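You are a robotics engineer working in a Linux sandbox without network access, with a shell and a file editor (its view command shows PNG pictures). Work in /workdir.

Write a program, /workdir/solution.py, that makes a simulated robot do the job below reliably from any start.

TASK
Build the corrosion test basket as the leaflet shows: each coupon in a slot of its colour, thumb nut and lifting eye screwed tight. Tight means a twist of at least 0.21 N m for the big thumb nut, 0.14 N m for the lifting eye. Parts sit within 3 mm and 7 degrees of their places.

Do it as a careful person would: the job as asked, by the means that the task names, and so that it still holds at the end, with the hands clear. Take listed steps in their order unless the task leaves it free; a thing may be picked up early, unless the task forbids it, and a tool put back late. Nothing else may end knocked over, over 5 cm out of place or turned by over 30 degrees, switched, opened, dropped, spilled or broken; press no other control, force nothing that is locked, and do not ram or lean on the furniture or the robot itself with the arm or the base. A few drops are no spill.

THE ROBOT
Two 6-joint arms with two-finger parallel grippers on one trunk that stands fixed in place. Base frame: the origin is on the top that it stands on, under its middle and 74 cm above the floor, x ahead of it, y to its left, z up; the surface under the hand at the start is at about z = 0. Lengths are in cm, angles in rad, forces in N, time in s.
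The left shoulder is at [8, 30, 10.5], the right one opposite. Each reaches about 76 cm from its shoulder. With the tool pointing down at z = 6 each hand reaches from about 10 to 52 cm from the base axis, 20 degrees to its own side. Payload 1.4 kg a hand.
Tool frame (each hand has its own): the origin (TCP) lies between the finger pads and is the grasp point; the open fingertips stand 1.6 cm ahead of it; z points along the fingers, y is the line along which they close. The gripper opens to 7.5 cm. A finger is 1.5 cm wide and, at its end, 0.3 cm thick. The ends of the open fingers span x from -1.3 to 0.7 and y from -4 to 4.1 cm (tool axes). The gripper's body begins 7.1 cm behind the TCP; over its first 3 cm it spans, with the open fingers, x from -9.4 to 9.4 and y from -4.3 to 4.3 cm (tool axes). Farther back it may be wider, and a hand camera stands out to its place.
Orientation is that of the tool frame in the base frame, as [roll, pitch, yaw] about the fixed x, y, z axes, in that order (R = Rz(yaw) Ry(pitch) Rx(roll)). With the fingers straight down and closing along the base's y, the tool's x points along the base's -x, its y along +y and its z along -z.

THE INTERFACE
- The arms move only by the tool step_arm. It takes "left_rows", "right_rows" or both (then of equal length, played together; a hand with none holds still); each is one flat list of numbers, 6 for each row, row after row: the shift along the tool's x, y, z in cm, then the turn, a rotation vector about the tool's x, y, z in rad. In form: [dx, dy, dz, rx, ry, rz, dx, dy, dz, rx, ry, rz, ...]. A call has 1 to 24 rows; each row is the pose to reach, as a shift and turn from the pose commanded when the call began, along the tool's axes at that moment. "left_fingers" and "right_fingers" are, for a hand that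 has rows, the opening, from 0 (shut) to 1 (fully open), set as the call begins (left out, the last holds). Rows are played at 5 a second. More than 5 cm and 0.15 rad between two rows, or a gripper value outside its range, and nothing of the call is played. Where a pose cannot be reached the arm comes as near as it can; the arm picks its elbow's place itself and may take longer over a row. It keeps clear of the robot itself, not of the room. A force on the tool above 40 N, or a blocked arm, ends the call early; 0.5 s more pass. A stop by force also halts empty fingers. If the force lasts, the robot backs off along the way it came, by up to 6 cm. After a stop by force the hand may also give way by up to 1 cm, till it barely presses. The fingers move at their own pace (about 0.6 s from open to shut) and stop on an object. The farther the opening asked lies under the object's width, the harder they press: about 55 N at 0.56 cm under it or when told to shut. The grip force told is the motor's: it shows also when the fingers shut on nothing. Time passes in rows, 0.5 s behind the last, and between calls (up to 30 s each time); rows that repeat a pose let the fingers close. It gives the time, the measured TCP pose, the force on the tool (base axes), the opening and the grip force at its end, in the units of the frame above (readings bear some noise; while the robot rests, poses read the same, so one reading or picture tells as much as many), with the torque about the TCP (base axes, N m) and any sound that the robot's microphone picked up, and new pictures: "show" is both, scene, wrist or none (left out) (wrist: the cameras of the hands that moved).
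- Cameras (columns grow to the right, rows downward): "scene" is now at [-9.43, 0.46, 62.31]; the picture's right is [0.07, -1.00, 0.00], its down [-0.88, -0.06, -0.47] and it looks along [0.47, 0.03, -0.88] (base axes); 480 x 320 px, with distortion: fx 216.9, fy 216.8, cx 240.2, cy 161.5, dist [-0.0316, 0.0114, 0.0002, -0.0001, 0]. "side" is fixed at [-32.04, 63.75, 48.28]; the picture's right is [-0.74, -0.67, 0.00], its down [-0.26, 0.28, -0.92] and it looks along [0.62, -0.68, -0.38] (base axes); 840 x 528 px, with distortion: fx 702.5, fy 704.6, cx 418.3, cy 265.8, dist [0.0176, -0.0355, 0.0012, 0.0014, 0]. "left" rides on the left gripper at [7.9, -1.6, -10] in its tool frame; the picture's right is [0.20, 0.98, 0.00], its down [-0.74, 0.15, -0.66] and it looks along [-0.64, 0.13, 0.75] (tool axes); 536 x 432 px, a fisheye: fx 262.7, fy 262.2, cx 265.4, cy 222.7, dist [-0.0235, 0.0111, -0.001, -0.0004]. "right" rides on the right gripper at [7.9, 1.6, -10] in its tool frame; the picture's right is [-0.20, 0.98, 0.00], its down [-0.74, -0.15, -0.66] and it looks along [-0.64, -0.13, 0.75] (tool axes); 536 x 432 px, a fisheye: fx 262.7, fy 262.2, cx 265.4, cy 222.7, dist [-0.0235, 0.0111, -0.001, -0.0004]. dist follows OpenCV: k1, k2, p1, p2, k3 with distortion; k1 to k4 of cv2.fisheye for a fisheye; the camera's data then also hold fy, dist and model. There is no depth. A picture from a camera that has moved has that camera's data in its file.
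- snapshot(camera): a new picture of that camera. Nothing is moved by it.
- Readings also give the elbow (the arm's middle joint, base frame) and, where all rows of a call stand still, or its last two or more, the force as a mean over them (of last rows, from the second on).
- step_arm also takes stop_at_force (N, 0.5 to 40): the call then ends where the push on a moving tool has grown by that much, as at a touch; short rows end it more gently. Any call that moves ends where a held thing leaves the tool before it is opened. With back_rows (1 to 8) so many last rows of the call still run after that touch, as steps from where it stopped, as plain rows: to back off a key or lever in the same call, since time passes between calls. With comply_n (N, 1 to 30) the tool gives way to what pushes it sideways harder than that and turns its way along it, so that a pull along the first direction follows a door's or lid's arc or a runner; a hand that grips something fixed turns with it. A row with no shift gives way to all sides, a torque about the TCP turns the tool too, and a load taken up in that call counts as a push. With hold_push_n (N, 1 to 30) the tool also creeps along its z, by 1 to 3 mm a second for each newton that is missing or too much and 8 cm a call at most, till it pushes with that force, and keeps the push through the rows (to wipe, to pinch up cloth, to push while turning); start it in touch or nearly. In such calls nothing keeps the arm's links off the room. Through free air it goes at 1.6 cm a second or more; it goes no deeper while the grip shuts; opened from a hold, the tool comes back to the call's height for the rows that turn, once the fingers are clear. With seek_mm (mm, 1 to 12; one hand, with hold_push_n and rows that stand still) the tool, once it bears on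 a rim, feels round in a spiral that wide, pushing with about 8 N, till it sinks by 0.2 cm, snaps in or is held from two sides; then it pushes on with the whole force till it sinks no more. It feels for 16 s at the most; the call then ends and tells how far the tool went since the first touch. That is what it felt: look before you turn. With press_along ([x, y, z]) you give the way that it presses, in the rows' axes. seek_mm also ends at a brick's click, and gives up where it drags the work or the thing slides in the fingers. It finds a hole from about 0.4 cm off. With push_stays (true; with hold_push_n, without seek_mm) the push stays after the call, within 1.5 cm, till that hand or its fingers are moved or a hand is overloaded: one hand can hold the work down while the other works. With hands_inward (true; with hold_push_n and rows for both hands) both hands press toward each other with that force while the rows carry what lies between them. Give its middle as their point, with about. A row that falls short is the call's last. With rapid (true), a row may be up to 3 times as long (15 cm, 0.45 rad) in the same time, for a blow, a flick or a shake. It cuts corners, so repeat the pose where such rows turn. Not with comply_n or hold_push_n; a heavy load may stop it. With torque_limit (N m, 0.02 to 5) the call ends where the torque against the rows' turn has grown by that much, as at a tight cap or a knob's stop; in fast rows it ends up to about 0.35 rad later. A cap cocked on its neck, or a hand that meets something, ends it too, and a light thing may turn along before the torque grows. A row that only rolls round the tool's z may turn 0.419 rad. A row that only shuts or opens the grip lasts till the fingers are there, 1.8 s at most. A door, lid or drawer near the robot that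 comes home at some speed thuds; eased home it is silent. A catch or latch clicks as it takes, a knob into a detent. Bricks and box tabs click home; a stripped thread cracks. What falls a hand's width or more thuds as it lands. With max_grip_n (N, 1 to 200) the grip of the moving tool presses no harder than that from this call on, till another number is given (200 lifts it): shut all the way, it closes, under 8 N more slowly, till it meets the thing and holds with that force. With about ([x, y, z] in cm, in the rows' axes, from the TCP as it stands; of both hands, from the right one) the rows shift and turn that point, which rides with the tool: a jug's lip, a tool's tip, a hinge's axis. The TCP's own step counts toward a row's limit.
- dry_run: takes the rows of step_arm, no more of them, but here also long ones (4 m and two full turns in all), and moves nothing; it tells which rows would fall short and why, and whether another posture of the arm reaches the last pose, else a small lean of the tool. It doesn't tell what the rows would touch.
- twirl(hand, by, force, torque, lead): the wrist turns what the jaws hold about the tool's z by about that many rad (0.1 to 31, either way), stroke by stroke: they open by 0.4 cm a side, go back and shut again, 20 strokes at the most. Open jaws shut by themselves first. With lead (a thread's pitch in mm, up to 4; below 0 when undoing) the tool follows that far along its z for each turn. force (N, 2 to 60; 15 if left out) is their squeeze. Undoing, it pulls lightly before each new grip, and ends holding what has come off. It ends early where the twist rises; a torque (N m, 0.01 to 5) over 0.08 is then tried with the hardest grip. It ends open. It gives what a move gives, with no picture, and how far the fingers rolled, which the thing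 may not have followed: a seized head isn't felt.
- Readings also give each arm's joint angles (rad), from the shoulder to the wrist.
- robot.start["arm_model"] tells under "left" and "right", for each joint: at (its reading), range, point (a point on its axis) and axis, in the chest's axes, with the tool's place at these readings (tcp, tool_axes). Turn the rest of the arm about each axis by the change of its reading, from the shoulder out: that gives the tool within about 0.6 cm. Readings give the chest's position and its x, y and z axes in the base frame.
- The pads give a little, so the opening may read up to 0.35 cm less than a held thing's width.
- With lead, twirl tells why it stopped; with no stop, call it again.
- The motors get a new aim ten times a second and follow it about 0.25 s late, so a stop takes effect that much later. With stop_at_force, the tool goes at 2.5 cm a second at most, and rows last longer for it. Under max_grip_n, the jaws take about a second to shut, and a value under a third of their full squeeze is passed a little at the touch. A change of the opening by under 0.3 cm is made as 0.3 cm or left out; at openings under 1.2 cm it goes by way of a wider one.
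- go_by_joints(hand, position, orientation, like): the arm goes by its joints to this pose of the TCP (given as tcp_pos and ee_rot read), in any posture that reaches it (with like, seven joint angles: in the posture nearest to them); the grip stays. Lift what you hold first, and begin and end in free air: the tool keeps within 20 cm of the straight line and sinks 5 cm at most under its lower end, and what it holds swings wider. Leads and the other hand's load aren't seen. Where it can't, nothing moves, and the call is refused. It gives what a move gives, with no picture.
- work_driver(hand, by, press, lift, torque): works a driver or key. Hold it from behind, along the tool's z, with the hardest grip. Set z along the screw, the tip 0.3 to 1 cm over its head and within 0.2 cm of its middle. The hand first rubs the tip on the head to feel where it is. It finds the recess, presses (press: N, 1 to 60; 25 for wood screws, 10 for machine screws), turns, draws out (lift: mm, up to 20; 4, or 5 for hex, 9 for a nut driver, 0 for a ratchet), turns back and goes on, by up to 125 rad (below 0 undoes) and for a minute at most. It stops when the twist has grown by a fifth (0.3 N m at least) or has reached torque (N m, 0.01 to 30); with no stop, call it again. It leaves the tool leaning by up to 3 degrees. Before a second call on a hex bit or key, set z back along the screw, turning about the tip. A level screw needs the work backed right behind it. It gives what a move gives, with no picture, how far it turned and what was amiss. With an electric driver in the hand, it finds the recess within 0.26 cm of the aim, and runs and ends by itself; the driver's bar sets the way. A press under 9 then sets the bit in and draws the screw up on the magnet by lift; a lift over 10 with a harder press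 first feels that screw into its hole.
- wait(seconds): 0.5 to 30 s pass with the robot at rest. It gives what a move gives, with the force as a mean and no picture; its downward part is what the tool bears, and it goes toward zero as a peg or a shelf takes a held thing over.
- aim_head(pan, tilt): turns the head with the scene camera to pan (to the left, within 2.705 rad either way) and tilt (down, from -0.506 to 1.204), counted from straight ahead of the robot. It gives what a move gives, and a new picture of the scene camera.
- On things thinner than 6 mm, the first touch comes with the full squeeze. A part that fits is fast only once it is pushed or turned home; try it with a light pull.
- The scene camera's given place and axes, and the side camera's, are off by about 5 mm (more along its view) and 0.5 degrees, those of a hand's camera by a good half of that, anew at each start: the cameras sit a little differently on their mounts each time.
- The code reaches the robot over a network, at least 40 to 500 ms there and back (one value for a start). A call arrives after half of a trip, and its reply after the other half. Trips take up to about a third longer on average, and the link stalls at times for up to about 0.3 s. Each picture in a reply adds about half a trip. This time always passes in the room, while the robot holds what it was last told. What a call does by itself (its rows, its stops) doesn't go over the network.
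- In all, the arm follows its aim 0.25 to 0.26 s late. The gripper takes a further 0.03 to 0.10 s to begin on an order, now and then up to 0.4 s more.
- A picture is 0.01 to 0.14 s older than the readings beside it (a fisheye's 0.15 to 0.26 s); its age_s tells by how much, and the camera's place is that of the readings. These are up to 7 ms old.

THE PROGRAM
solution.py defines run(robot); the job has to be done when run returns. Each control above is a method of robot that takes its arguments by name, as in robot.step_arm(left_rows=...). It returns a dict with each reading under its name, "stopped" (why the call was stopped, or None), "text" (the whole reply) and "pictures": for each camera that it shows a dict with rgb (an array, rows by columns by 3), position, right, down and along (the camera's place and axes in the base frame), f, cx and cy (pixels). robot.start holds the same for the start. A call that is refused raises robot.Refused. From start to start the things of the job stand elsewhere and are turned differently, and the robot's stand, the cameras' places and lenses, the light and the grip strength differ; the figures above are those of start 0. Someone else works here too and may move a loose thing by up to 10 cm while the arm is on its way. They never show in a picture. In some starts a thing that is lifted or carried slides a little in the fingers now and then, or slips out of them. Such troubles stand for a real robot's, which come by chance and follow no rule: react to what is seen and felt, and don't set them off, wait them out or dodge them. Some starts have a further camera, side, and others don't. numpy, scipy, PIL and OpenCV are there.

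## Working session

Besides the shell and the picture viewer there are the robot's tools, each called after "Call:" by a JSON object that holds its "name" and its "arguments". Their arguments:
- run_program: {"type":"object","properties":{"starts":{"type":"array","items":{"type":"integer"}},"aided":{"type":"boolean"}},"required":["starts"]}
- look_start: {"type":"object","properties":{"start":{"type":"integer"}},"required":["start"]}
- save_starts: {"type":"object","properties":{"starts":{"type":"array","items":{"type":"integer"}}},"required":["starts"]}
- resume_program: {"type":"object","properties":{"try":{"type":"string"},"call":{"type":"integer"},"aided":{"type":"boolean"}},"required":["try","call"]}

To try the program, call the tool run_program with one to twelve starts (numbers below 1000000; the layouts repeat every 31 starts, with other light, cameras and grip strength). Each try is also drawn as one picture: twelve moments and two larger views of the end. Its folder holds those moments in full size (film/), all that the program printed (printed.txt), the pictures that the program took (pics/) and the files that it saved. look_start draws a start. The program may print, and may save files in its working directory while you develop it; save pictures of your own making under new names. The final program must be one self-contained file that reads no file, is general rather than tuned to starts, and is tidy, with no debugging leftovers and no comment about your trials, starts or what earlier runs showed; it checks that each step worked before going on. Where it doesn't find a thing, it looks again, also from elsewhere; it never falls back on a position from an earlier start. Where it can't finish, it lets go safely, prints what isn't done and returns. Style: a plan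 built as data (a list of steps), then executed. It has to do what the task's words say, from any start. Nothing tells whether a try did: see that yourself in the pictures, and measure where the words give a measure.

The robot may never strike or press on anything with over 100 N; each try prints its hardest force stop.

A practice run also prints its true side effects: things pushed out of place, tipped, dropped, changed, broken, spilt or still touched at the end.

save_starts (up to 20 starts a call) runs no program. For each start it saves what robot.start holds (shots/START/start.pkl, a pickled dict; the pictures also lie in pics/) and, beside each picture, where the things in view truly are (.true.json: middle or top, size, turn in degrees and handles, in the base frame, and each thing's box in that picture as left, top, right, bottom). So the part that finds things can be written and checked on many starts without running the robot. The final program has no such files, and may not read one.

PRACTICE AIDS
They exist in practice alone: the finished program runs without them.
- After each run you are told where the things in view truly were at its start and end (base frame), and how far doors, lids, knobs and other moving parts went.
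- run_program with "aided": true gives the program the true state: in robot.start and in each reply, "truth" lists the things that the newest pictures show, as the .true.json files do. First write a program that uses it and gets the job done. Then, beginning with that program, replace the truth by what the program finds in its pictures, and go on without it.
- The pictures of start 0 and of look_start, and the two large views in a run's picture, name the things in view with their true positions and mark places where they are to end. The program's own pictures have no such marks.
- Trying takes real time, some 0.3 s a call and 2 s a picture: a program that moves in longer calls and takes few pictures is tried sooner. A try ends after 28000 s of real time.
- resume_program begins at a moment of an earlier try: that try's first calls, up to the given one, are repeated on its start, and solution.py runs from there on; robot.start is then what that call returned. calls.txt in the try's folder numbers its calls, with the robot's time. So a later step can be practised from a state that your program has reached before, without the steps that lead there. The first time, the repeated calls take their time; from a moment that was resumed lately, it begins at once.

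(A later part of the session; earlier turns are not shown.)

Call:
{"name": "run_program", "arguments": {"starts": [151,158,159,160,161,162,163,164,165,166,167,168], "aided": true}}

```text
start 151: the program ran to its end; ended at 1129 s after 565 calls; force stops 0; side effects: none; picture: runs/039_start151/film.png
truly, at the start (base frame, cm): basket foot middle [23.0, 14.0, 7.4], turned 170.0 degrees; slotted carrier middle [22.0, 30.1, 1.8], turned -155.0 degrees; keeper disc middle [41.4, 31.0, 1.2], turned -35.0 degrees; copper coupon middle [14.1, -3.7, 3.9], turned -101.0 degrees; brass coupon middle [30.6, -6.9, 3.9], turned -101.0 degrees; steel coupon middle [22.3, -5.3, 3.9], turned -101.0 degrees; copper coupon middle [26.4, -6.1, 3.9], turned -101.0 degrees; brass coupon middle [18.2, -4.5, 3.9], turned -101.0 degrees; steel coupon middle [34.7, -7.7, 3.9], turned -101.0 degrees; guard rod middle [25.3, -12.2, 4.5], turned -101.0 degrees; guard rod middle [29.4, -13.0, 4.5], turned -101.0 degrees; guard rod middle [33.5, -13.8, 4.5], turned -101.0 degrees; spacer sleeve middle [38.7, 12.2, 2.0], turned 2.0 degrees; thick washer middle [12.9, -9.8, 3.1], turned -101.0 degrees; big thumb nut middle [39.8, 6.9, 0.7], turned 80.0 degrees; lifting eye middle [39.8, 18.2, 0.8], turned 38.0 degrees
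truly, at the end (base frame, cm): basket foot middle [22.7, 4.9, 7.4], turned -119.0 degrees; slotted carrier middle [22.7, 4.9, 3.4], turned -119.0 degrees; keeper disc middle [22.7, 4.9, 10.4], turned -119.0 degrees; copper coupon middle [20.8, 1.8, 5.5], turned -119.0 degrees; brass coupon middle [20.9, 7.9, 5.5], turned -59.0 degrees; steel coupon middle [26.4, 5.0, 5.5], turned -179.0 degrees; copper coupon middle [24.5, 8.1, 5.5], turned -119.0 degrees; brass coupon middle [24.6, 1.8, 5.5], turned -59.0 degrees; steel coupon middle [19.1, 4.6, 5.5], turned 1.0 degrees; guard rod middle [26.8, 2.6, 6.1], turned 151.0 degrees; guard rod middle [22.6, 9.4, 6.1], turned -164.0 degrees; guard rod middle [18.8, 2.5, 6.1], turned 151.0 degrees; spacer sleeve middle [22.7, 4.9, 7.2], turned -27.0 degrees; thick washer middle [22.7, 4.9, 11.8], turned 151.0 degrees; big thumb nut middle [22.7, 4.9, 12.7], turned -7.0 degrees; lifting eye middle [22.7, 4.9, 16.0], turned 3.0 degrees
ALL IN PLACE
t 1128.0 calls 565

start 158: the program ran to its end; ended at 1189 s after 602 calls; force stops 0; side effects: none; picture: runs/039_start158/film.png
truly, at the start (base frame, cm): basket foot middle [25.1, -2.0, 7.4], turned 87.0 degrees; slotted carrier middle [20.8, 18.8, 1.8], turned -108.0 degrees; keeper disc middle [40.1, 25.0, 1.2], turned 38.0 degrees; copper coupon middle [19.9, -16.9, 3.9], turned -86.0 degrees; brass coupon middle [36.7, -15.8, 3.9], turned -86.0 degrees; steel coupon middle [28.3, -16.3, 3.9], turned -86.0 degrees; copper coupon middle [32.5, -16.0, 3.9], turned -86.0 degrees; brass coupon middle [24.1, -16.6, 3.9], turned -86.0 degrees; steel coupon middle [40.8, -15.5, 3.9], turned -86.0 degrees; guard rod middle [32.9, -22.2, 4.5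], turned -86.0 degrees; guard rod middle [37.1, -22.0, 4.5], turned -86.0 degrees; guard rod middle [41.2, -21.7, 4.5], turned -86.0 degrees; spacer sleeve middle [48.1, 4.7, 2.0], turned -55.0 degrees; thick washer middle [20.3, -23.1, 3.1], turned -86.0 degrees; big thumb nut middle [44.6, -5.8, 0.7], turned -91.0 degrees; lifting eye middle [35.5, -34.6, 0.8], turned -84.0 degrees
truly, at the end (base frame, cm): basket foot middle [25.2, -2.2, 7.4], turned 83.0 degrees; slotted carrier middle [25.2, -2.3, 3.4], turned 84.0 degrees; keeper disc middle [25.2, -2.3, 10.4], turned -156.0 degrees; copper coupon middle [25.6, 1.4, 5.5], turned -96.0 degrees; brass coupon middle [28.1, -4.3, 5.5], turned 144.0 degrees; steel coupon middle [22.0, -3.7, 5.5], turned -156.0 degrees; copper coupon middle [24.9, -5.8, 5.5], turned -96.0 degrees; brass coupon middle [22.4, -0.1, 5.5], turned -36.0 degrees; steel coupon middle [28.6, -0.9, 5.5], turned -156.0 degrees; guard rod middle [20.7, -1.8, 6.1], turned -6.0 degrees; guard rod middle [27.1, -6.4, 6.1], turned 84.0 degrees; guard rod middle [27.9, 1.5, 6.1], turned -6.0 degrees; spacer sleeve middle [25.2, -2.3, 7.2], turned -107.0 degrees; thick washer middle [25.2, -2.3, 11.8], turned -7.0 degrees; big thumb nut middle [25.2, -2.2, 12.7], turned -180.0 degrees; lifting eye middle [25.2, -2.2, 16.0], turned -6.0 degrees
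ALL IN PLACE
t 1188.9 calls 602

start 159: the program ran to its end; ended at 1270 s after 613 calls; force stops 0; side effects: none; picture: runs/039_start159/film.png
truly, at the start (base frame, cm): basket foot middle [22.8, -2.5, 7.4], turned 101.0 degrees; slotted carrier middle [10.5, 14.7, 1.8], turned -101.0 degrees; keeper disc middle [35.5, 18.8, 1.2], turned -167.0 degrees; copper coupon middle [26.1, -18.5, 3.9], turned -93.0 degrees; brass coupon middle [42.9, -19.4, 3.9], turned -93.0 degrees; steel coupon middle [34.5, -19.0, 3.9], turned -93.0 degrees; copper coupon middle [38.7, -19.2, 3.9], turned -93.0 degrees; brass coupon middle [30.3, -18.7, 3.9], turned -93.0 degrees; steel coupon middle [47.1, -19.6, 3.9], turned -93.0 degrees; guard rod middle [38.3, -25.4, 4.5], turned -93.0 degrees; guard rod middle [42.5, -25.6, 4.5], turned -93.0 degrees; guard rod middle [46.7, -25.8, 4.5], turned -93.0 degrees; spacer sleeve middle [49.0, -31.1, 2.0], turned -115.0 degrees; thick washer middle [25.7, -24.7, 3.1], turned -93.0 degrees; big thumb nut middle [17.2, -24.9, 0.7], turned -39.0 degrees; lifting eye middle [43.1, -6.8, 0.8], turned 171.0 degrees
truly, at the end (base frame, cm): basket foot middle [22.8, -2.5, 7.4], turned 101.0 degrees; slotted carrier middle [22.7, -2.5, 3.4], turned 100.0 degrees; keeper disc middle [22.7, -2.5, 10.4], turned 100.0 degrees; copper coupon middle [22.1, 1.1, 5.5], turned -80.0 degrees; brass coupon middle [26.1, -3.7, 5.5], turned 160.0 degrees; steel coupon middle [20.1, -4.9, 5.5], turned -140.0 degrees; copper coupon middle [23.3, -6.0, 5.5], turned -80.0 degrees; brass coupon middle [19.3, -1.2, 5.5], turned -20.0 degrees; steel coupon middle [25.5, -0.1, 5.5], turned 40.0 degrees; guard rod middle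 [18.2, -3.3, 6.1], turned 10.0 degrees; guard rod middle [25.7, -6.0, 6.1], turned 100.0 degrees; guard rod middle [24.3, 1.9, 6.1], turned -95.0 degrees; spacer sleeve middle [22.7, -2.5, 7.2], turned -78.0 degrees; thick washer middle [22.8, -2.5, 11.8], turned 9.0 degrees; big thumb nut middle [22.8, -2.5, 12.7], turned 139.0 degrees; lifting eye middle [22.8, -2.5, 16.0], turned -26.0 degrees
ALL IN PLACE
t 1270.0 calls 613

start 160: the program ran to its end; ended at 1273 s after 632 calls; force stops 0; side effects: none; picture: runs/039_start160/film.png
truly, at the start (base frame, cm): basket foot middle [22.0, 9.7, 7.4], turned 177.0 degrees; slotted carrier middle [23.8, 29.4, 1.8], turned 120.0 degrees; keeper disc middle [43.3, 32.2, 1.2], turned -77.0 degrees; copper coupon middle [27.7, -8.2, 3.9], turned -90.0 degrees; brass coupon middle [44.5, -8.1, 3.9], turned -90.0 degrees; steel coupon middle [36.1, -8.2, 3.9], turned -90.0 degrees; copper coupon middle [40.3, -8.2, 3.9], turned -90.0 degrees; brass coupon middle [31.9, -8.2, 3.9], turned -90.0 degrees; steel coupon middle [48.7, -8.1, 3.9], turned -90.0 degrees; guard rod middle [40.3, -14.4, 4.5], turned -90.0 degrees; guard rod middle [44.5, -14.3, 4.5], turned -90.0 degrees; guard rod middle [48.7, -14.3, 4.5], turned -90.0 degrees; spacer sleeve middle [16.9, -7.2, 2.0], turned -116.0 degrees; thick washer middle [27.7, -14.4, 3.1], turned -90.0 degrees; big thumb nut middle [36.3, 11.4, 0.7], turned 60.0 degrees; lifting eye middle [18.8, -12.8, 0.8], turned -1.0 degrees
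truly, at the end (base frame, cm): basket foot middle [22.1, 9.7, 7.4], turned 176.0 degrees; slotted carrier middle [22.1, 9.7, 3.4], turned 176.0 degrees; keeper disc middle [22.1, 9.7, 10.4], turned 175.0 degrees; copper coupon middle [18.6, 10.0, 5.5], turned -4.0 degrees; brass coupon middle [24.1, 12.7, 5.5], turned -124.0 degrees; steel coupon middle [23.5, 6.4, 5.5], turned -64.0 degrees; copper coupon middle [25.7, 9.5, 5.5], turned 176.0 degrees; brass coupon middle [19.9, 6.8, 5.5], turned -124.0 degrees; guard rod middle [21.8, 5.2, 6.1], turned 86.0 degrees; guard rod middle [26.3, 11.7, 6.1], turned -155.0 degrees; guard rod middle [18.3, 12.3, 6.1], turned -34.0 degrees; spacer sleeve middle [22.1, 9.7, 7.2], turned -136.0 degrees; thick washer middle [22.1, 9.7, 11.8], turned -109.0 degrees; big thumb nut middle [22.1, 9.7, 12.7], turned -89.0 degrees; lifting eye middle [22.1, 9.7, 16.0], turned 179.0 degrees; port stopper middle [26.3, 59.5, 10.7], turned -90.0 degrees
ALL IN PLACE
t 1272.8 calls 632

start 161: the program ran to its end; ended at 1108 s after 580 calls; force stops 0; side effects: none; picture: runs/039_start161/film.png
truly, at the start (base frame, cm): basket foot middle [11.6, 11.1, 7.4], turned -179.0 degrees; slotted carrier middle [22.5, 27.3, 1.8], turned -85.0 degrees; keeper disc middle [39.5, 24.0, 1.2], turned 73.0 degrees; copper coupon middle [24.3, -6.3, 3.9], turned -93.0 degrees; brass coupon middle [41.1, -7.0, 3.9], turned -93.0 degrees; steel coupon middle [32.7, -6.7, 3.9], turned -93.0 degrees; copper coupon middle [36.9, -6.8, 3.9], turned -93.0 degrees; brass coupon middle [28.5, -6.5, 3.9], turned -93.0 degrees; steel coupon middle [45.3, -7.2, 3.9], turned -93.0 degrees; guard rod middle [36.6, -13.0, 4.5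], turned -93.0 degrees; guard rod middle [40.8, -13.2, 4.5], turned -93.0 degrees; guard rod middle [45.0, -13.4, 4.5], turned -93.0 degrees; spacer sleeve middle [21.5, 0.3, 2.0], turned 26.0 degrees; thick washer middle [24.0, -12.5, 3.1], turned -93.0 degrees; big thumb nut middle [44.6, 12.0, 0.7], turned -178.0 degrees; lifting eye middle [44.7, -24.2, 0.8], turned -5.0 degrees
truly, at the end (base frame, cm): basket foot middle [21.2, 9.1, 7.4], turned 56.0 degrees; slotted carrier middle [21.3, 9.1, 3.4], turned 55.0 degrees; keeper disc middle [21.2, 9.1, 10.4], turned -65.0 degrees; copper coupon middle [23.4, 12.0, 5.5], turned 55.0 degrees; brass coupon middle [22.6, 5.8, 5.5], turned -65.0 degrees; steel coupon middle [17.6, 9.2, 5.5], turned -5.0 degrees; copper coupon middle [19.3, 6.2, 5.5], turned -125.0 degrees; brass coupon middle [19.7, 12.4, 5.5], turned -64.0 degrees; steel coupon middle [24.9, 8.9, 5.5], turned 175.0 degrees; guard rod middle [17.5, 11.7, 6.1], turned -34.0 degrees; guard rod middle [20.9, 4.6, 6.1], turned 85.0 degrees; guard rod middle [25.4, 11.1, 6.1], turned -34.0 degrees; spacer sleeve middle [21.2, 9.1, 7.2], turned -114.0 degrees; thick washer middle [21.2, 9.1, 11.8], turned -35.0 degrees; big thumb nut middle [21.2, 9.1, 12.7], turned -152.0 degrees; lifting eye middle [21.2, 9.1, 16.0], turned -156.0 degrees
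ALL IN PLACE
t 1107.5 calls 580

start 162: the program ran to its end; ended at 1180 s after 578 calls; force stops 0; side effects: none; picture: runs/039_start162/film.png
truly, at the start (base frame, cm): basket foot middle [25.0, 2.0, 7.4], turned 177.0 degrees; slotted carrier middle [18.4, 19.9, 1.8], turned 110.0 degrees; keeper disc middle [39.5, 11.8, 1.2], turned 5.0 degrees; copper coupon middle [24.5, -10.5, 3.9], turned -89.0 degrees; brass coupon middle [41.3, -10.2, 3.9], turned -89.0 degrees; steel coupon middle [32.9, -10.4, 3.9], turned -89.0 degrees; copper coupon middle [37.1, -10.3, 3.9], turned -89.0 degrees; brass coupon middle [28.7, -10.4, 3.9], turned -89.0 degrees; steel coupon middle [45.5, -10.2, 3.9], turned -89.0 degrees; guard rod middle [37.2, -16.5, 4.5], turned -89.0 degrees; guard rod middle [41.4, -16.4, 4.5], turned -89.0 degrees; guard rod middle [45.6, -16.4, 4.5], turned -89.0 degrees; spacer sleeve middle [18.9, -10.4, 2.0], turned 125.0 degrees; thick washer middle [24.6, -16.7, 3.1], turned -89.0 degrees; big thumb nut middle [36.6, 0.9, 0.7], turned 57.0 degrees; lifting eye middle [29.4, 13.2, 0.8], turned -167.0 degrees
truly, at the end (base frame, cm): basket foot middle [25.0, 2.1, 7.4], turned 173.0 degrees; slotted carrier middle [25.0, 2.1, 3.4], turned 173.0 degrees; keeper disc middle [25.0, 2.1, 10.4], turned 53.0 degrees; copper coupon middle [21.4, 2.3, 5.5], turned -7.0 degrees; brass coupon middle [27.1, 5.0, 5.5], turned -127.0 degrees; steel coupon middle [26.5, -1.2, 5.5], turned 114.0 degrees; copper coupon middle [28.6, 1.7, 5.5], turned 174.0 degrees; brass coupon middle [22.9, -0.8, 5.5], turned -127.0 degrees; steel coupon middle [23.5, 5.4, 5.5], turned -67.0 degrees; guard rod middle [24.4, -2.5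, 6.1], turned 99.0 degrees; guard rod middle [29.2, 3.9, 6.1], turned 174.0 degrees; guard rod middle [21.3, 4.8, 6.1], turned 143.0 degrees; spacer sleeve middle [25.0, 2.2, 7.2], turned 177.0 degrees; thick washer middle [25.0, 2.2, 11.8], turned -157.0 degrees; big thumb nut middle [25.0, 2.1, 12.7], turned 27.0 degrees; lifting eye middle [25.0, 2.1, 16.0], turned 170.0 degrees
ALL IN PLACE
t 1179.5 calls 578

start 163: the program ran to its end; ended at 1205 s after 628 calls; force stops 0; side effects: none; picture: runs/039_start163/film.png
truly, at the start (base frame, cm): basket foot middle [25.6, 16.1, 7.4], turned -91.0 degrees; slotted carrier middle [25.1, 32.1, 1.8], turned 70.0 degrees; keeper disc middle [41.4, 5.4, 1.2], turned 77.0 degrees; copper coupon middle [15.8, -7.3, 3.9], turned -114.0 degrees; brass coupon middle [31.1, -14.1, 3.9], turned -114.0 degrees; steel coupon middle [23.5, -10.7, 3.9], turned -114.0 degrees; copper coupon middle [27.3, -12.4, 3.9], turned -114.0 degrees; brass coupon middle [19.6, -9.0, 3.9], turned -114.0 degrees; steel coupon middle [35.0, -15.8, 3.9], turned -114.0 degrees; guard rod middle [24.8, -18.1, 4.5], turned -114.0 degrees; guard rod middle [28.6, -19.8, 4.5], turned -114.0 degrees; guard rod middle [32.5, -21.5, 4.5], turned -114.0 degrees; spacer sleeve middle [27.6, 0.3, 2.0], turned -85.0 degrees; thick washer middle [13.3, -13.0, 3.1], turned -114.0 degrees; big thumb nut middle [39.1, 28.3, 0.7], turned 166.0 degrees; lifting eye middle [16.5, 5.4, 0.8], turned -70.0 degrees
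truly, at the end (base frame, cm): basket foot middle [32.5, 16.2, 7.4], turned -47.0 degrees; slotted carrier middle [32.5, 16.2, 3.4], turned -48.0 degrees; keeper disc middle [32.5, 16.2, 10.4], turned 72.0 degrees; copper coupon middle [35.0, 13.5, 5.5], turned -48.0 degrees; brass coupon middle [29.0, 15.4, 5.5], turned 12.0 degrees; steel coupon middle [33.6, 19.6, 5.5], turned 73.0 degrees; copper coupon middle [30.1, 18.9, 5.5], turned -48.0 degrees; brass coupon middle [36.1, 17.0, 5.5], turned 12.0 degrees; steel coupon middle [31.5, 12.8, 5.5], turned -108.0 degrees; guard rod middle [35.9, 19.3, 6.1], turned -93.0 degrees; guard rod middle [28.2, 17.5, 6.1], turned -78.0 degrees; guard rod middle [33.6, 11.7, 6.1], turned -107.0 degrees; spacer sleeve middle [32.5, 16.2, 7.2], turned 94.0 degrees; thick washer middle [32.6, 16.2, 11.8], turned -108.0 degrees; big thumb nut middle [32.5, 16.2, 12.7], turned 168.0 degrees; lifting eye middle [32.5, 16.2, 16.0], turned 28.0 degrees
ALL IN PLACE
t 1204.3 calls 628

start 164: the program ran to its end; ended at 1107 s after 604 calls; force stops 0; side effects: none; picture: runs/039_start164/film.png
truly, at the start (base frame, cm): basket foot middle [33.9, 2.0, 7.4], turned 85.0 degrees; slotted carrier middle [14.5, 13.7, 1.8], turned -170.0 degrees; keeper disc middle [34.6, 20.6, 1.2], turned -94.0 degrees; copper coupon middle [18.8, -12.5, 3.9], turned -90.0 degrees; brass coupon middle [35.6, -12.6, 3.9], turned -90.0 degrees; steel coupon middle [27.2, -12.6, 3.9], turned -90.0 degrees; copper coupon middle [31.4, -12.6, 3.9], turned -90.0 degrees; brass coupon middle [23.0, -12.5, 3.9], turned -90.0 degrees; steel coupon middle [39.8, -12.7, 3.9], turned -90.0 degrees; guard rod middle [31.3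, -18.8, 4.5], turned -90.0 degrees; guard rod middle [35.5, -18.8, 4.5], turned -90.0 degrees; guard rod middle [39.7, -18.9, 4.5], turned -90.0 degrees; spacer sleeve middle [44.1, -25.9, 2.0], turned -62.0 degrees; thick washer middle [18.7, -18.7, 3.1], turned -90.0 degrees; big thumb nut middle [28.6, -29.1, 0.7], turned 87.0 degrees; lifting eye middle [1.4, -9.4, 0.8], turned -137.0 degrees
truly, at the end (base frame, cm): basket foot middle [21.9, 3.3, 7.4], turned -6.0 degrees; slotted carrier middle [21.9, 3.3, 3.4], turned -7.0 degrees; keeper disc middle [21.9, 3.3, 10.4], turned -127.0 degrees; copper coupon middle [25.5, 2.9, 5.5], turned 173.0 degrees; brass coupon middle [19.8, 0.4, 5.5], turned -127.0 degrees; steel coupon middle [20.5, 6.7, 5.5], turned -67.0 degrees; copper coupon middle [18.3, 3.6, 5.5], turned -7.0 degrees; brass coupon middle [24.2, 6.1, 5.5], turned -127.0 degrees; steel coupon middle [23.1, 0.0, 5.5], turned -67.0 degrees; guard rod middle [22.4, 7.9, 6.1], turned -97.0 degrees; guard rod middle [17.7, 1.5, 6.1], turned -67.0 degrees; guard rod middle [25.6, 0.6, 6.1], turned -97.0 degrees; spacer sleeve middle [21.9, 3.3, 7.2], turned -24.0 degrees; thick washer middle [21.9, 3.3, 11.8], turned -97.0 degrees; big thumb nut middle [21.9, 3.3, 12.7], turned 55.0 degrees; lifting eye middle [21.9, 3.3, 16.0], turned -8.0 degrees
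ALL IN PLACE
t 1106.5 calls 604

start 165: the program ran to its end; ended at 1019 s after 566 calls; force stops 0; side effects: none; picture: runs/039_start165/film.png
truly, at the start (base frame, cm): basket foot middle [28.6, 21.0, 7.4], turned -97.0 degrees; slotted carrier middle [24.8, 38.2, 1.8], turned 125.0 degrees; keeper disc middle [43.7, 25.1, 1.2], turned -6.0 degrees; copper coupon middle [21.0, 3.7, 3.9], turned -108.0 degrees; brass coupon middle [37.0, -1.6, 3.9], turned -108.0 degrees; steel coupon middle [29.0, 1.0, 3.9], turned -108.0 degrees; copper coupon middle [33.0, -0.3, 3.9], turned -108.0 degrees; brass coupon middle [25.0, 2.3, 3.9], turned -108.0 degrees; steel coupon middle [40.9, -3.0, 3.9], turned -108.0 degrees; guard rod middle [31.0, -6.2, 4.5], turned -108.0 degrees; guard rod middle [35.0, -7.5, 4.5], turned -108.0 degrees; guard rod middle [39.0, -8.9, 4.5], turned -108.0 degrees; spacer sleeve middle [15.1, 15.3, 2.0], turned -111.0 degrees; thick washer middle [19.1, -2.2, 3.1], turned -108.0 degrees; big thumb nut middle [15.0, 11.7, 0.7], turned -177.0 degrees; lifting eye middle [50.9, -13.3, 0.8], turned 15.0 degrees
truly, at the end (base frame, cm): basket foot middle [27.0, 12.5, 7.4], turned -71.0 degrees; slotted carrier middle [27.0, 12.4, 3.4], turned -71.0 degrees; keeper disc middle [27.0, 12.4, 10.4], turned -71.0 degrees; copper coupon middle [28.2, 9.0, 5.5], turned -71.0 degrees; brass coupon middle [23.5, 13.1, 5.5], turned -11.0 degrees; steel coupon middle [29.2, 15.3, 5.5], turned 49.0 degrees; copper coupon middle [25.9, 15.8, 5.5], turned -71.0 degrees; brass coupon middle [30.5, 11.5, 5.5], turned -11.0 degrees; steel coupon middle [24.6, 9.7, 5.5], turned 49.0 degrees; guard rod middle [31.3,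 13.9, 6.1], turned 110.0 degrees; guard rod middle [23.6, 15.4, 6.1], turned -145.0 degrees; guard rod middle [26.2, 7.9, 6.1], turned -85.0 degrees; spacer sleeve middle [27.0, 12.4, 7.2], turned 13.0 degrees; thick washer middle [27.0, 12.4, 11.8], turned -161.0 degrees; big thumb nut middle [27.0, 12.5, 12.7], turned -111.0 degrees; lifting eye middle [27.0, 12.5, 16.0], turned -159.0 degrees
ALL IN PLACE
t 1018.5 calls 566

start 166: the program ran to its end; ended at 1128 s after 568 calls; force stops 0; side effects: none; picture: runs/039_start166/film.png
truly, at the start (base frame, cm): basket foot middle [36.6, 0.0, 7.4], turned 110.0 degrees; slotted carrier middle [18.5, 9.8, 1.8], turned 75.0 degrees; keeper disc middle [40.7, 25.2, 1.2], turned -149.0 degrees; copper coupon middle [26.4, -13.8, 3.9], turned -93.0 degrees; brass coupon middle [43.2, -14.6, 3.9], turned -93.0 degrees; steel coupon middle [34.8, -14.2, 3.9], turned -93.0 degrees; copper coupon middle [39.0, -14.4, 3.9], turned -93.0 degrees; brass coupon middle [30.6, -14.0, 3.9], turned -93.0 degrees; steel coupon middle [47.4, -14.8, 3.9], turned -93.0 degrees; guard rod middle [38.7, -20.6, 4.5], turned -93.0 degrees; guard rod middle [42.9, -20.8, 4.5], turned -93.0 degrees; guard rod middle [47.1, -21.0, 4.5], turned -93.0 degrees; spacer sleeve middle [14.2, -10.5, 2.0], turned 99.0 degrees; thick washer middle [26.1, -20.0, 3.1], turned -93.0 degrees; big thumb nut middle [21.1, -7.9, 0.7], turned 2.0 degrees; lifting eye middle [13.5, -21.5, 0.8], turned 97.0 degrees
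truly, at the end (base frame, cm): basket foot middle [32.0, 6.0, 7.4], turned 107.0 degrees; slotted carrier middle [32.0, 6.0, 3.4], turned 108.0 degrees; keeper disc middle [32.0, 6.0, 10.4], turned 108.0 degrees; copper coupon middle [30.9, 9.4, 5.5], turned -72.0 degrees; brass coupon middle [35.5, 5.3, 5.5], turned 168.0 degrees; steel coupon middle [29.6, 3.4, 5.5], turned -132.0 degrees; copper coupon middle [32.9, 2.5, 5.5], turned -72.0 degrees; brass coupon middle [28.5, 6.9, 5.5], turned -12.0 degrees; steel coupon middle [34.4, 8.6, 5.5], turned -132.0 degrees; guard rod middle [27.6, 4.6, 6.1], turned 153.0 degrees; guard rod middle [35.5, 2.9, 6.1], turned 48.0 degrees; guard rod middle [33.0, 10.5, 6.1], turned 33.0 degrees; spacer sleeve middle [32.0, 6.0, 7.2], turned 133.0 degrees; thick washer middle [32.0, 6.0, 11.8], turned -178.0 degrees; big thumb nut middle [32.0, 6.0, 12.7], turned -155.0 degrees; lifting eye middle [32.0, 6.0, 16.0], turned -178.0 degrees
ALL IN PLACE
t 1127.1 calls 568

start 167: the program ran to its end; ended at 1225 s after 584 calls; force stops 0; side effects: none; picture: runs/039_start167/film.png
truly, at the start (base frame, cm): basket foot middle [22.6, -7.3, 7.4], turned -151.0 degrees; slotted carrier middle [13.2, 12.5, 1.8], turned 73.0 degrees; keeper disc middle [37.4, 9.8, 1.2], turned -154.0 degrees; copper coupon middle [24.3, -27.5, 3.9], turned -90.0 degrees; brass coupon middle [41.1, -27.5, 3.9], turned -90.0 degrees; steel coupon middle [32.7, -27.5, 3.9], turned -90.0 degrees; copper coupon middle [36.9, -27.5, 3.9], turned -90.0 degrees; brass coupon middle [28.5, -27.5, 3.9], turned -90.0 degrees; steel coupon middle [45.3, -27.5, 3.9], turned -90.0 degrees; guard rod middle [36.9, -33.7,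 4.5], turned -90.0 degrees; guard rod middle [41.1, -33.7, 4.5], turned -90.0 degrees; guard rod middle [45.3, -33.7, 4.5], turned -90.0 degrees; spacer sleeve middle [32.0, -38.3, 2.0], turned 25.0 degrees; thick washer middle [24.3, -33.7, 3.1], turned -90.0 degrees; big thumb nut middle [34.6, -4.1, 0.7], turned -4.0 degrees; lifting eye middle [9.8, -13.7, 0.8], turned -70.0 degrees
truly, at the end (base frame, cm): basket foot middle [22.5, -7.4, 7.4], turned -153.0 degrees; slotted carrier middle [22.5, -7.4, 3.4], turned -153.0 degrees; keeper disc middle [22.5, -7.3, 10.4], turned -153.0 degrees; copper coupon middle [19.4, -9.1, 5.5], turned -153.0 degrees; brass coupon middle [22.7, -3.8, 5.5], turned -93.0 degrees; steel coupon middle [25.5, -9.3, 5.5], turned 147.0 degrees; copper coupon middle [25.7, -5.7, 5.5], turned -152.0 degrees; brass coupon middle [22.4, -11.0, 5.5], turned -93.0 degrees; steel coupon middle [19.5, -5.5, 5.5], turned 147.0 degrees; guard rod middle [24.6, -11.5, 6.1], turned 117.0 degrees; guard rod middle [25.0, -3.5, 6.1], turned -123.0 degrees; guard rod middle [17.9, -7.2, 6.1], turned 28.0 degrees; spacer sleeve middle [22.6, -7.3, 7.2], turned 37.0 degrees; thick washer middle [22.5, -7.3, 11.8], turned -123.0 degrees; big thumb nut middle [22.5, -7.4, 12.7], turned -117.0 degrees; lifting eye middle [22.5, -7.4, 16.0], turned -17.0 degrees
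ALL IN PLACE
t 1224.6 calls 584

start 168: the program ran to its end; ended at 1157 s after 593 calls; force stops 0; side effects: none; picture: runs/039_start168/film.png
truly, at the start (base frame, cm): basket foot middle [22.7, -3.2, 7.4], turned 96.0 degrees; slotted carrier middle [19.7, 16.9, 1.8], turned 48.0 degrees; keeper disc middle [43.3, 26.8, 1.2], turned 59.0 degrees; copper coupon middle [24.7, -18.3, 3.9], turned -101.0 degrees; brass coupon middle [41.3, -21.4, 3.9], turned -101.0 degrees; steel coupon middle [33.0, -19.9, 3.9], turned -101.0 degrees; copper coupon middle [37.1, -20.6, 3.9], turned -101.0 degrees; brass coupon middle [28.9, -19.1, 3.9], turned -101.0 degrees; steel coupon middle [45.4, -22.2, 3.9], turned -101.0 degrees; guard rod middle [36.0, -26.7, 4.5], turned -101.0 degrees; guard rod middle [40.1, -27.5, 4.5], turned -101.0 degrees; guard rod middle [44.3, -28.3, 4.5], turned -101.0 degrees; spacer sleeve middle [37.7, -13.1, 2.0], turned 169.0 degrees; thick washer middle [23.6, -24.4, 3.1], turned -101.0 degrees; big thumb nut middle [15.2, -18.0, 0.7], turned -34.0 degrees; lifting eye middle [38.0, 4.2, 0.8], turned -133.0 degrees
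truly, at the end (base frame, cm): basket foot middle [22.8, -3.2, 7.4], turned 96.0 degrees; slotted carrier middle [22.8, -3.2, 3.4], turned 96.0 degrees; keeper disc middle [22.7, -3.2, 10.4], turned 96.0 degrees; copper coupon middle [22.4, 0.5, 5.5], turned -84.0 degrees; brass coupon middle [26.1, -4.6, 5.5], turned 156.0 degrees; steel coupon middle [20.0, -5.3, 5.5], turned -143.0 degrees; copper coupon middle [23.0, -6.7, 5.5], turned -84.0 degrees; brass coupon middle [19.5, -1.7, 5.5], turned -23.0 degrees; steel coupon middle [25.7, -1.0, 5.5], turned -144.0 degrees; guard rod middle [18.3, -3.7, 6.1], turned 141.0 degrees; guard rod middle [25.5, -6.8, 6.1], turned -54.0 degrees; guard rod middle [24.6, 1.1, 6.1], turned 7.0 degrees; spacer sleeve middle [22.8, -3.2, 7.2], turned 160.0 degrees; thick washer middle [22.7, -3.1, 11.8], turned 6.0 degrees; big thumb nut middle [22.8, -3.2, 12.7], turned -146.0 degrees; lifting eye middle [22.8, -3.2, 16.0], turned -7.0 degrees
ALL IN PLACE
t 1156.5 calls 593
```

```bash
cd /workdir; cp -r src scratch/src_039; for d in runs/039_start*; do echo $d pecks $(grep -ac "=enter False" $d/log.txt) $(grep -a "=enter False" $d/log.txt | awk '{print $(NF-3), $(NF-2)}' | sed 's/False //; s/ at//' | sort | uniq -c | tr -s ' ' | tr '\n' ';'); done; grep -a TROUBLE runs/039_start*/log.txt | cut -c1-170; grep -a " ! " runs/039_start*/log.txt | cut -c1-220 | head -30
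```

```text
runs/039_start151 pecks 2 1 coupon 2; 1 nut;
runs/039_start158 pecks 2 1 coupon 3; 1 coupon 4;
runs/039_start159 pecks 4 2 coupon 3; 1 rod 1; 1 rod 2;
runs/039_start160 pecks 3 2 coupon 5; 1 rod 2;
runs/039_start161 pecks 2 1 coupon 5; 1 coupon 6;
runs/039_start162 pecks 2 1 coupon 6; 1 washer;
runs/039_start163 pecks 7 6 coupon 6; 1 rod 3;
runs/039_start164 pecks 3 1 coupon 2; 1 coupon 5; 1 rod 3;
runs/039_start165 pecks 1 1 sleeve;
runs/039_start166 pecks 0
runs/039_start167 pecks 0
runs/039_start168 pecks 0
runs/039_start168/log.txt:[ 258  524.0] TROUBLE the left arm was stopped: stopped in row 11 (left hand): the held thing left the tool; the commanded pose is now the measu
runs/039_start168/log.txt:[ 258  524.0]   ! step_arm stopped in row 11 (left hand): the held thing left the tool; the commanded pose is now the measured one | heard: thud / stopped in row 11 (left hand): the held thing l
```

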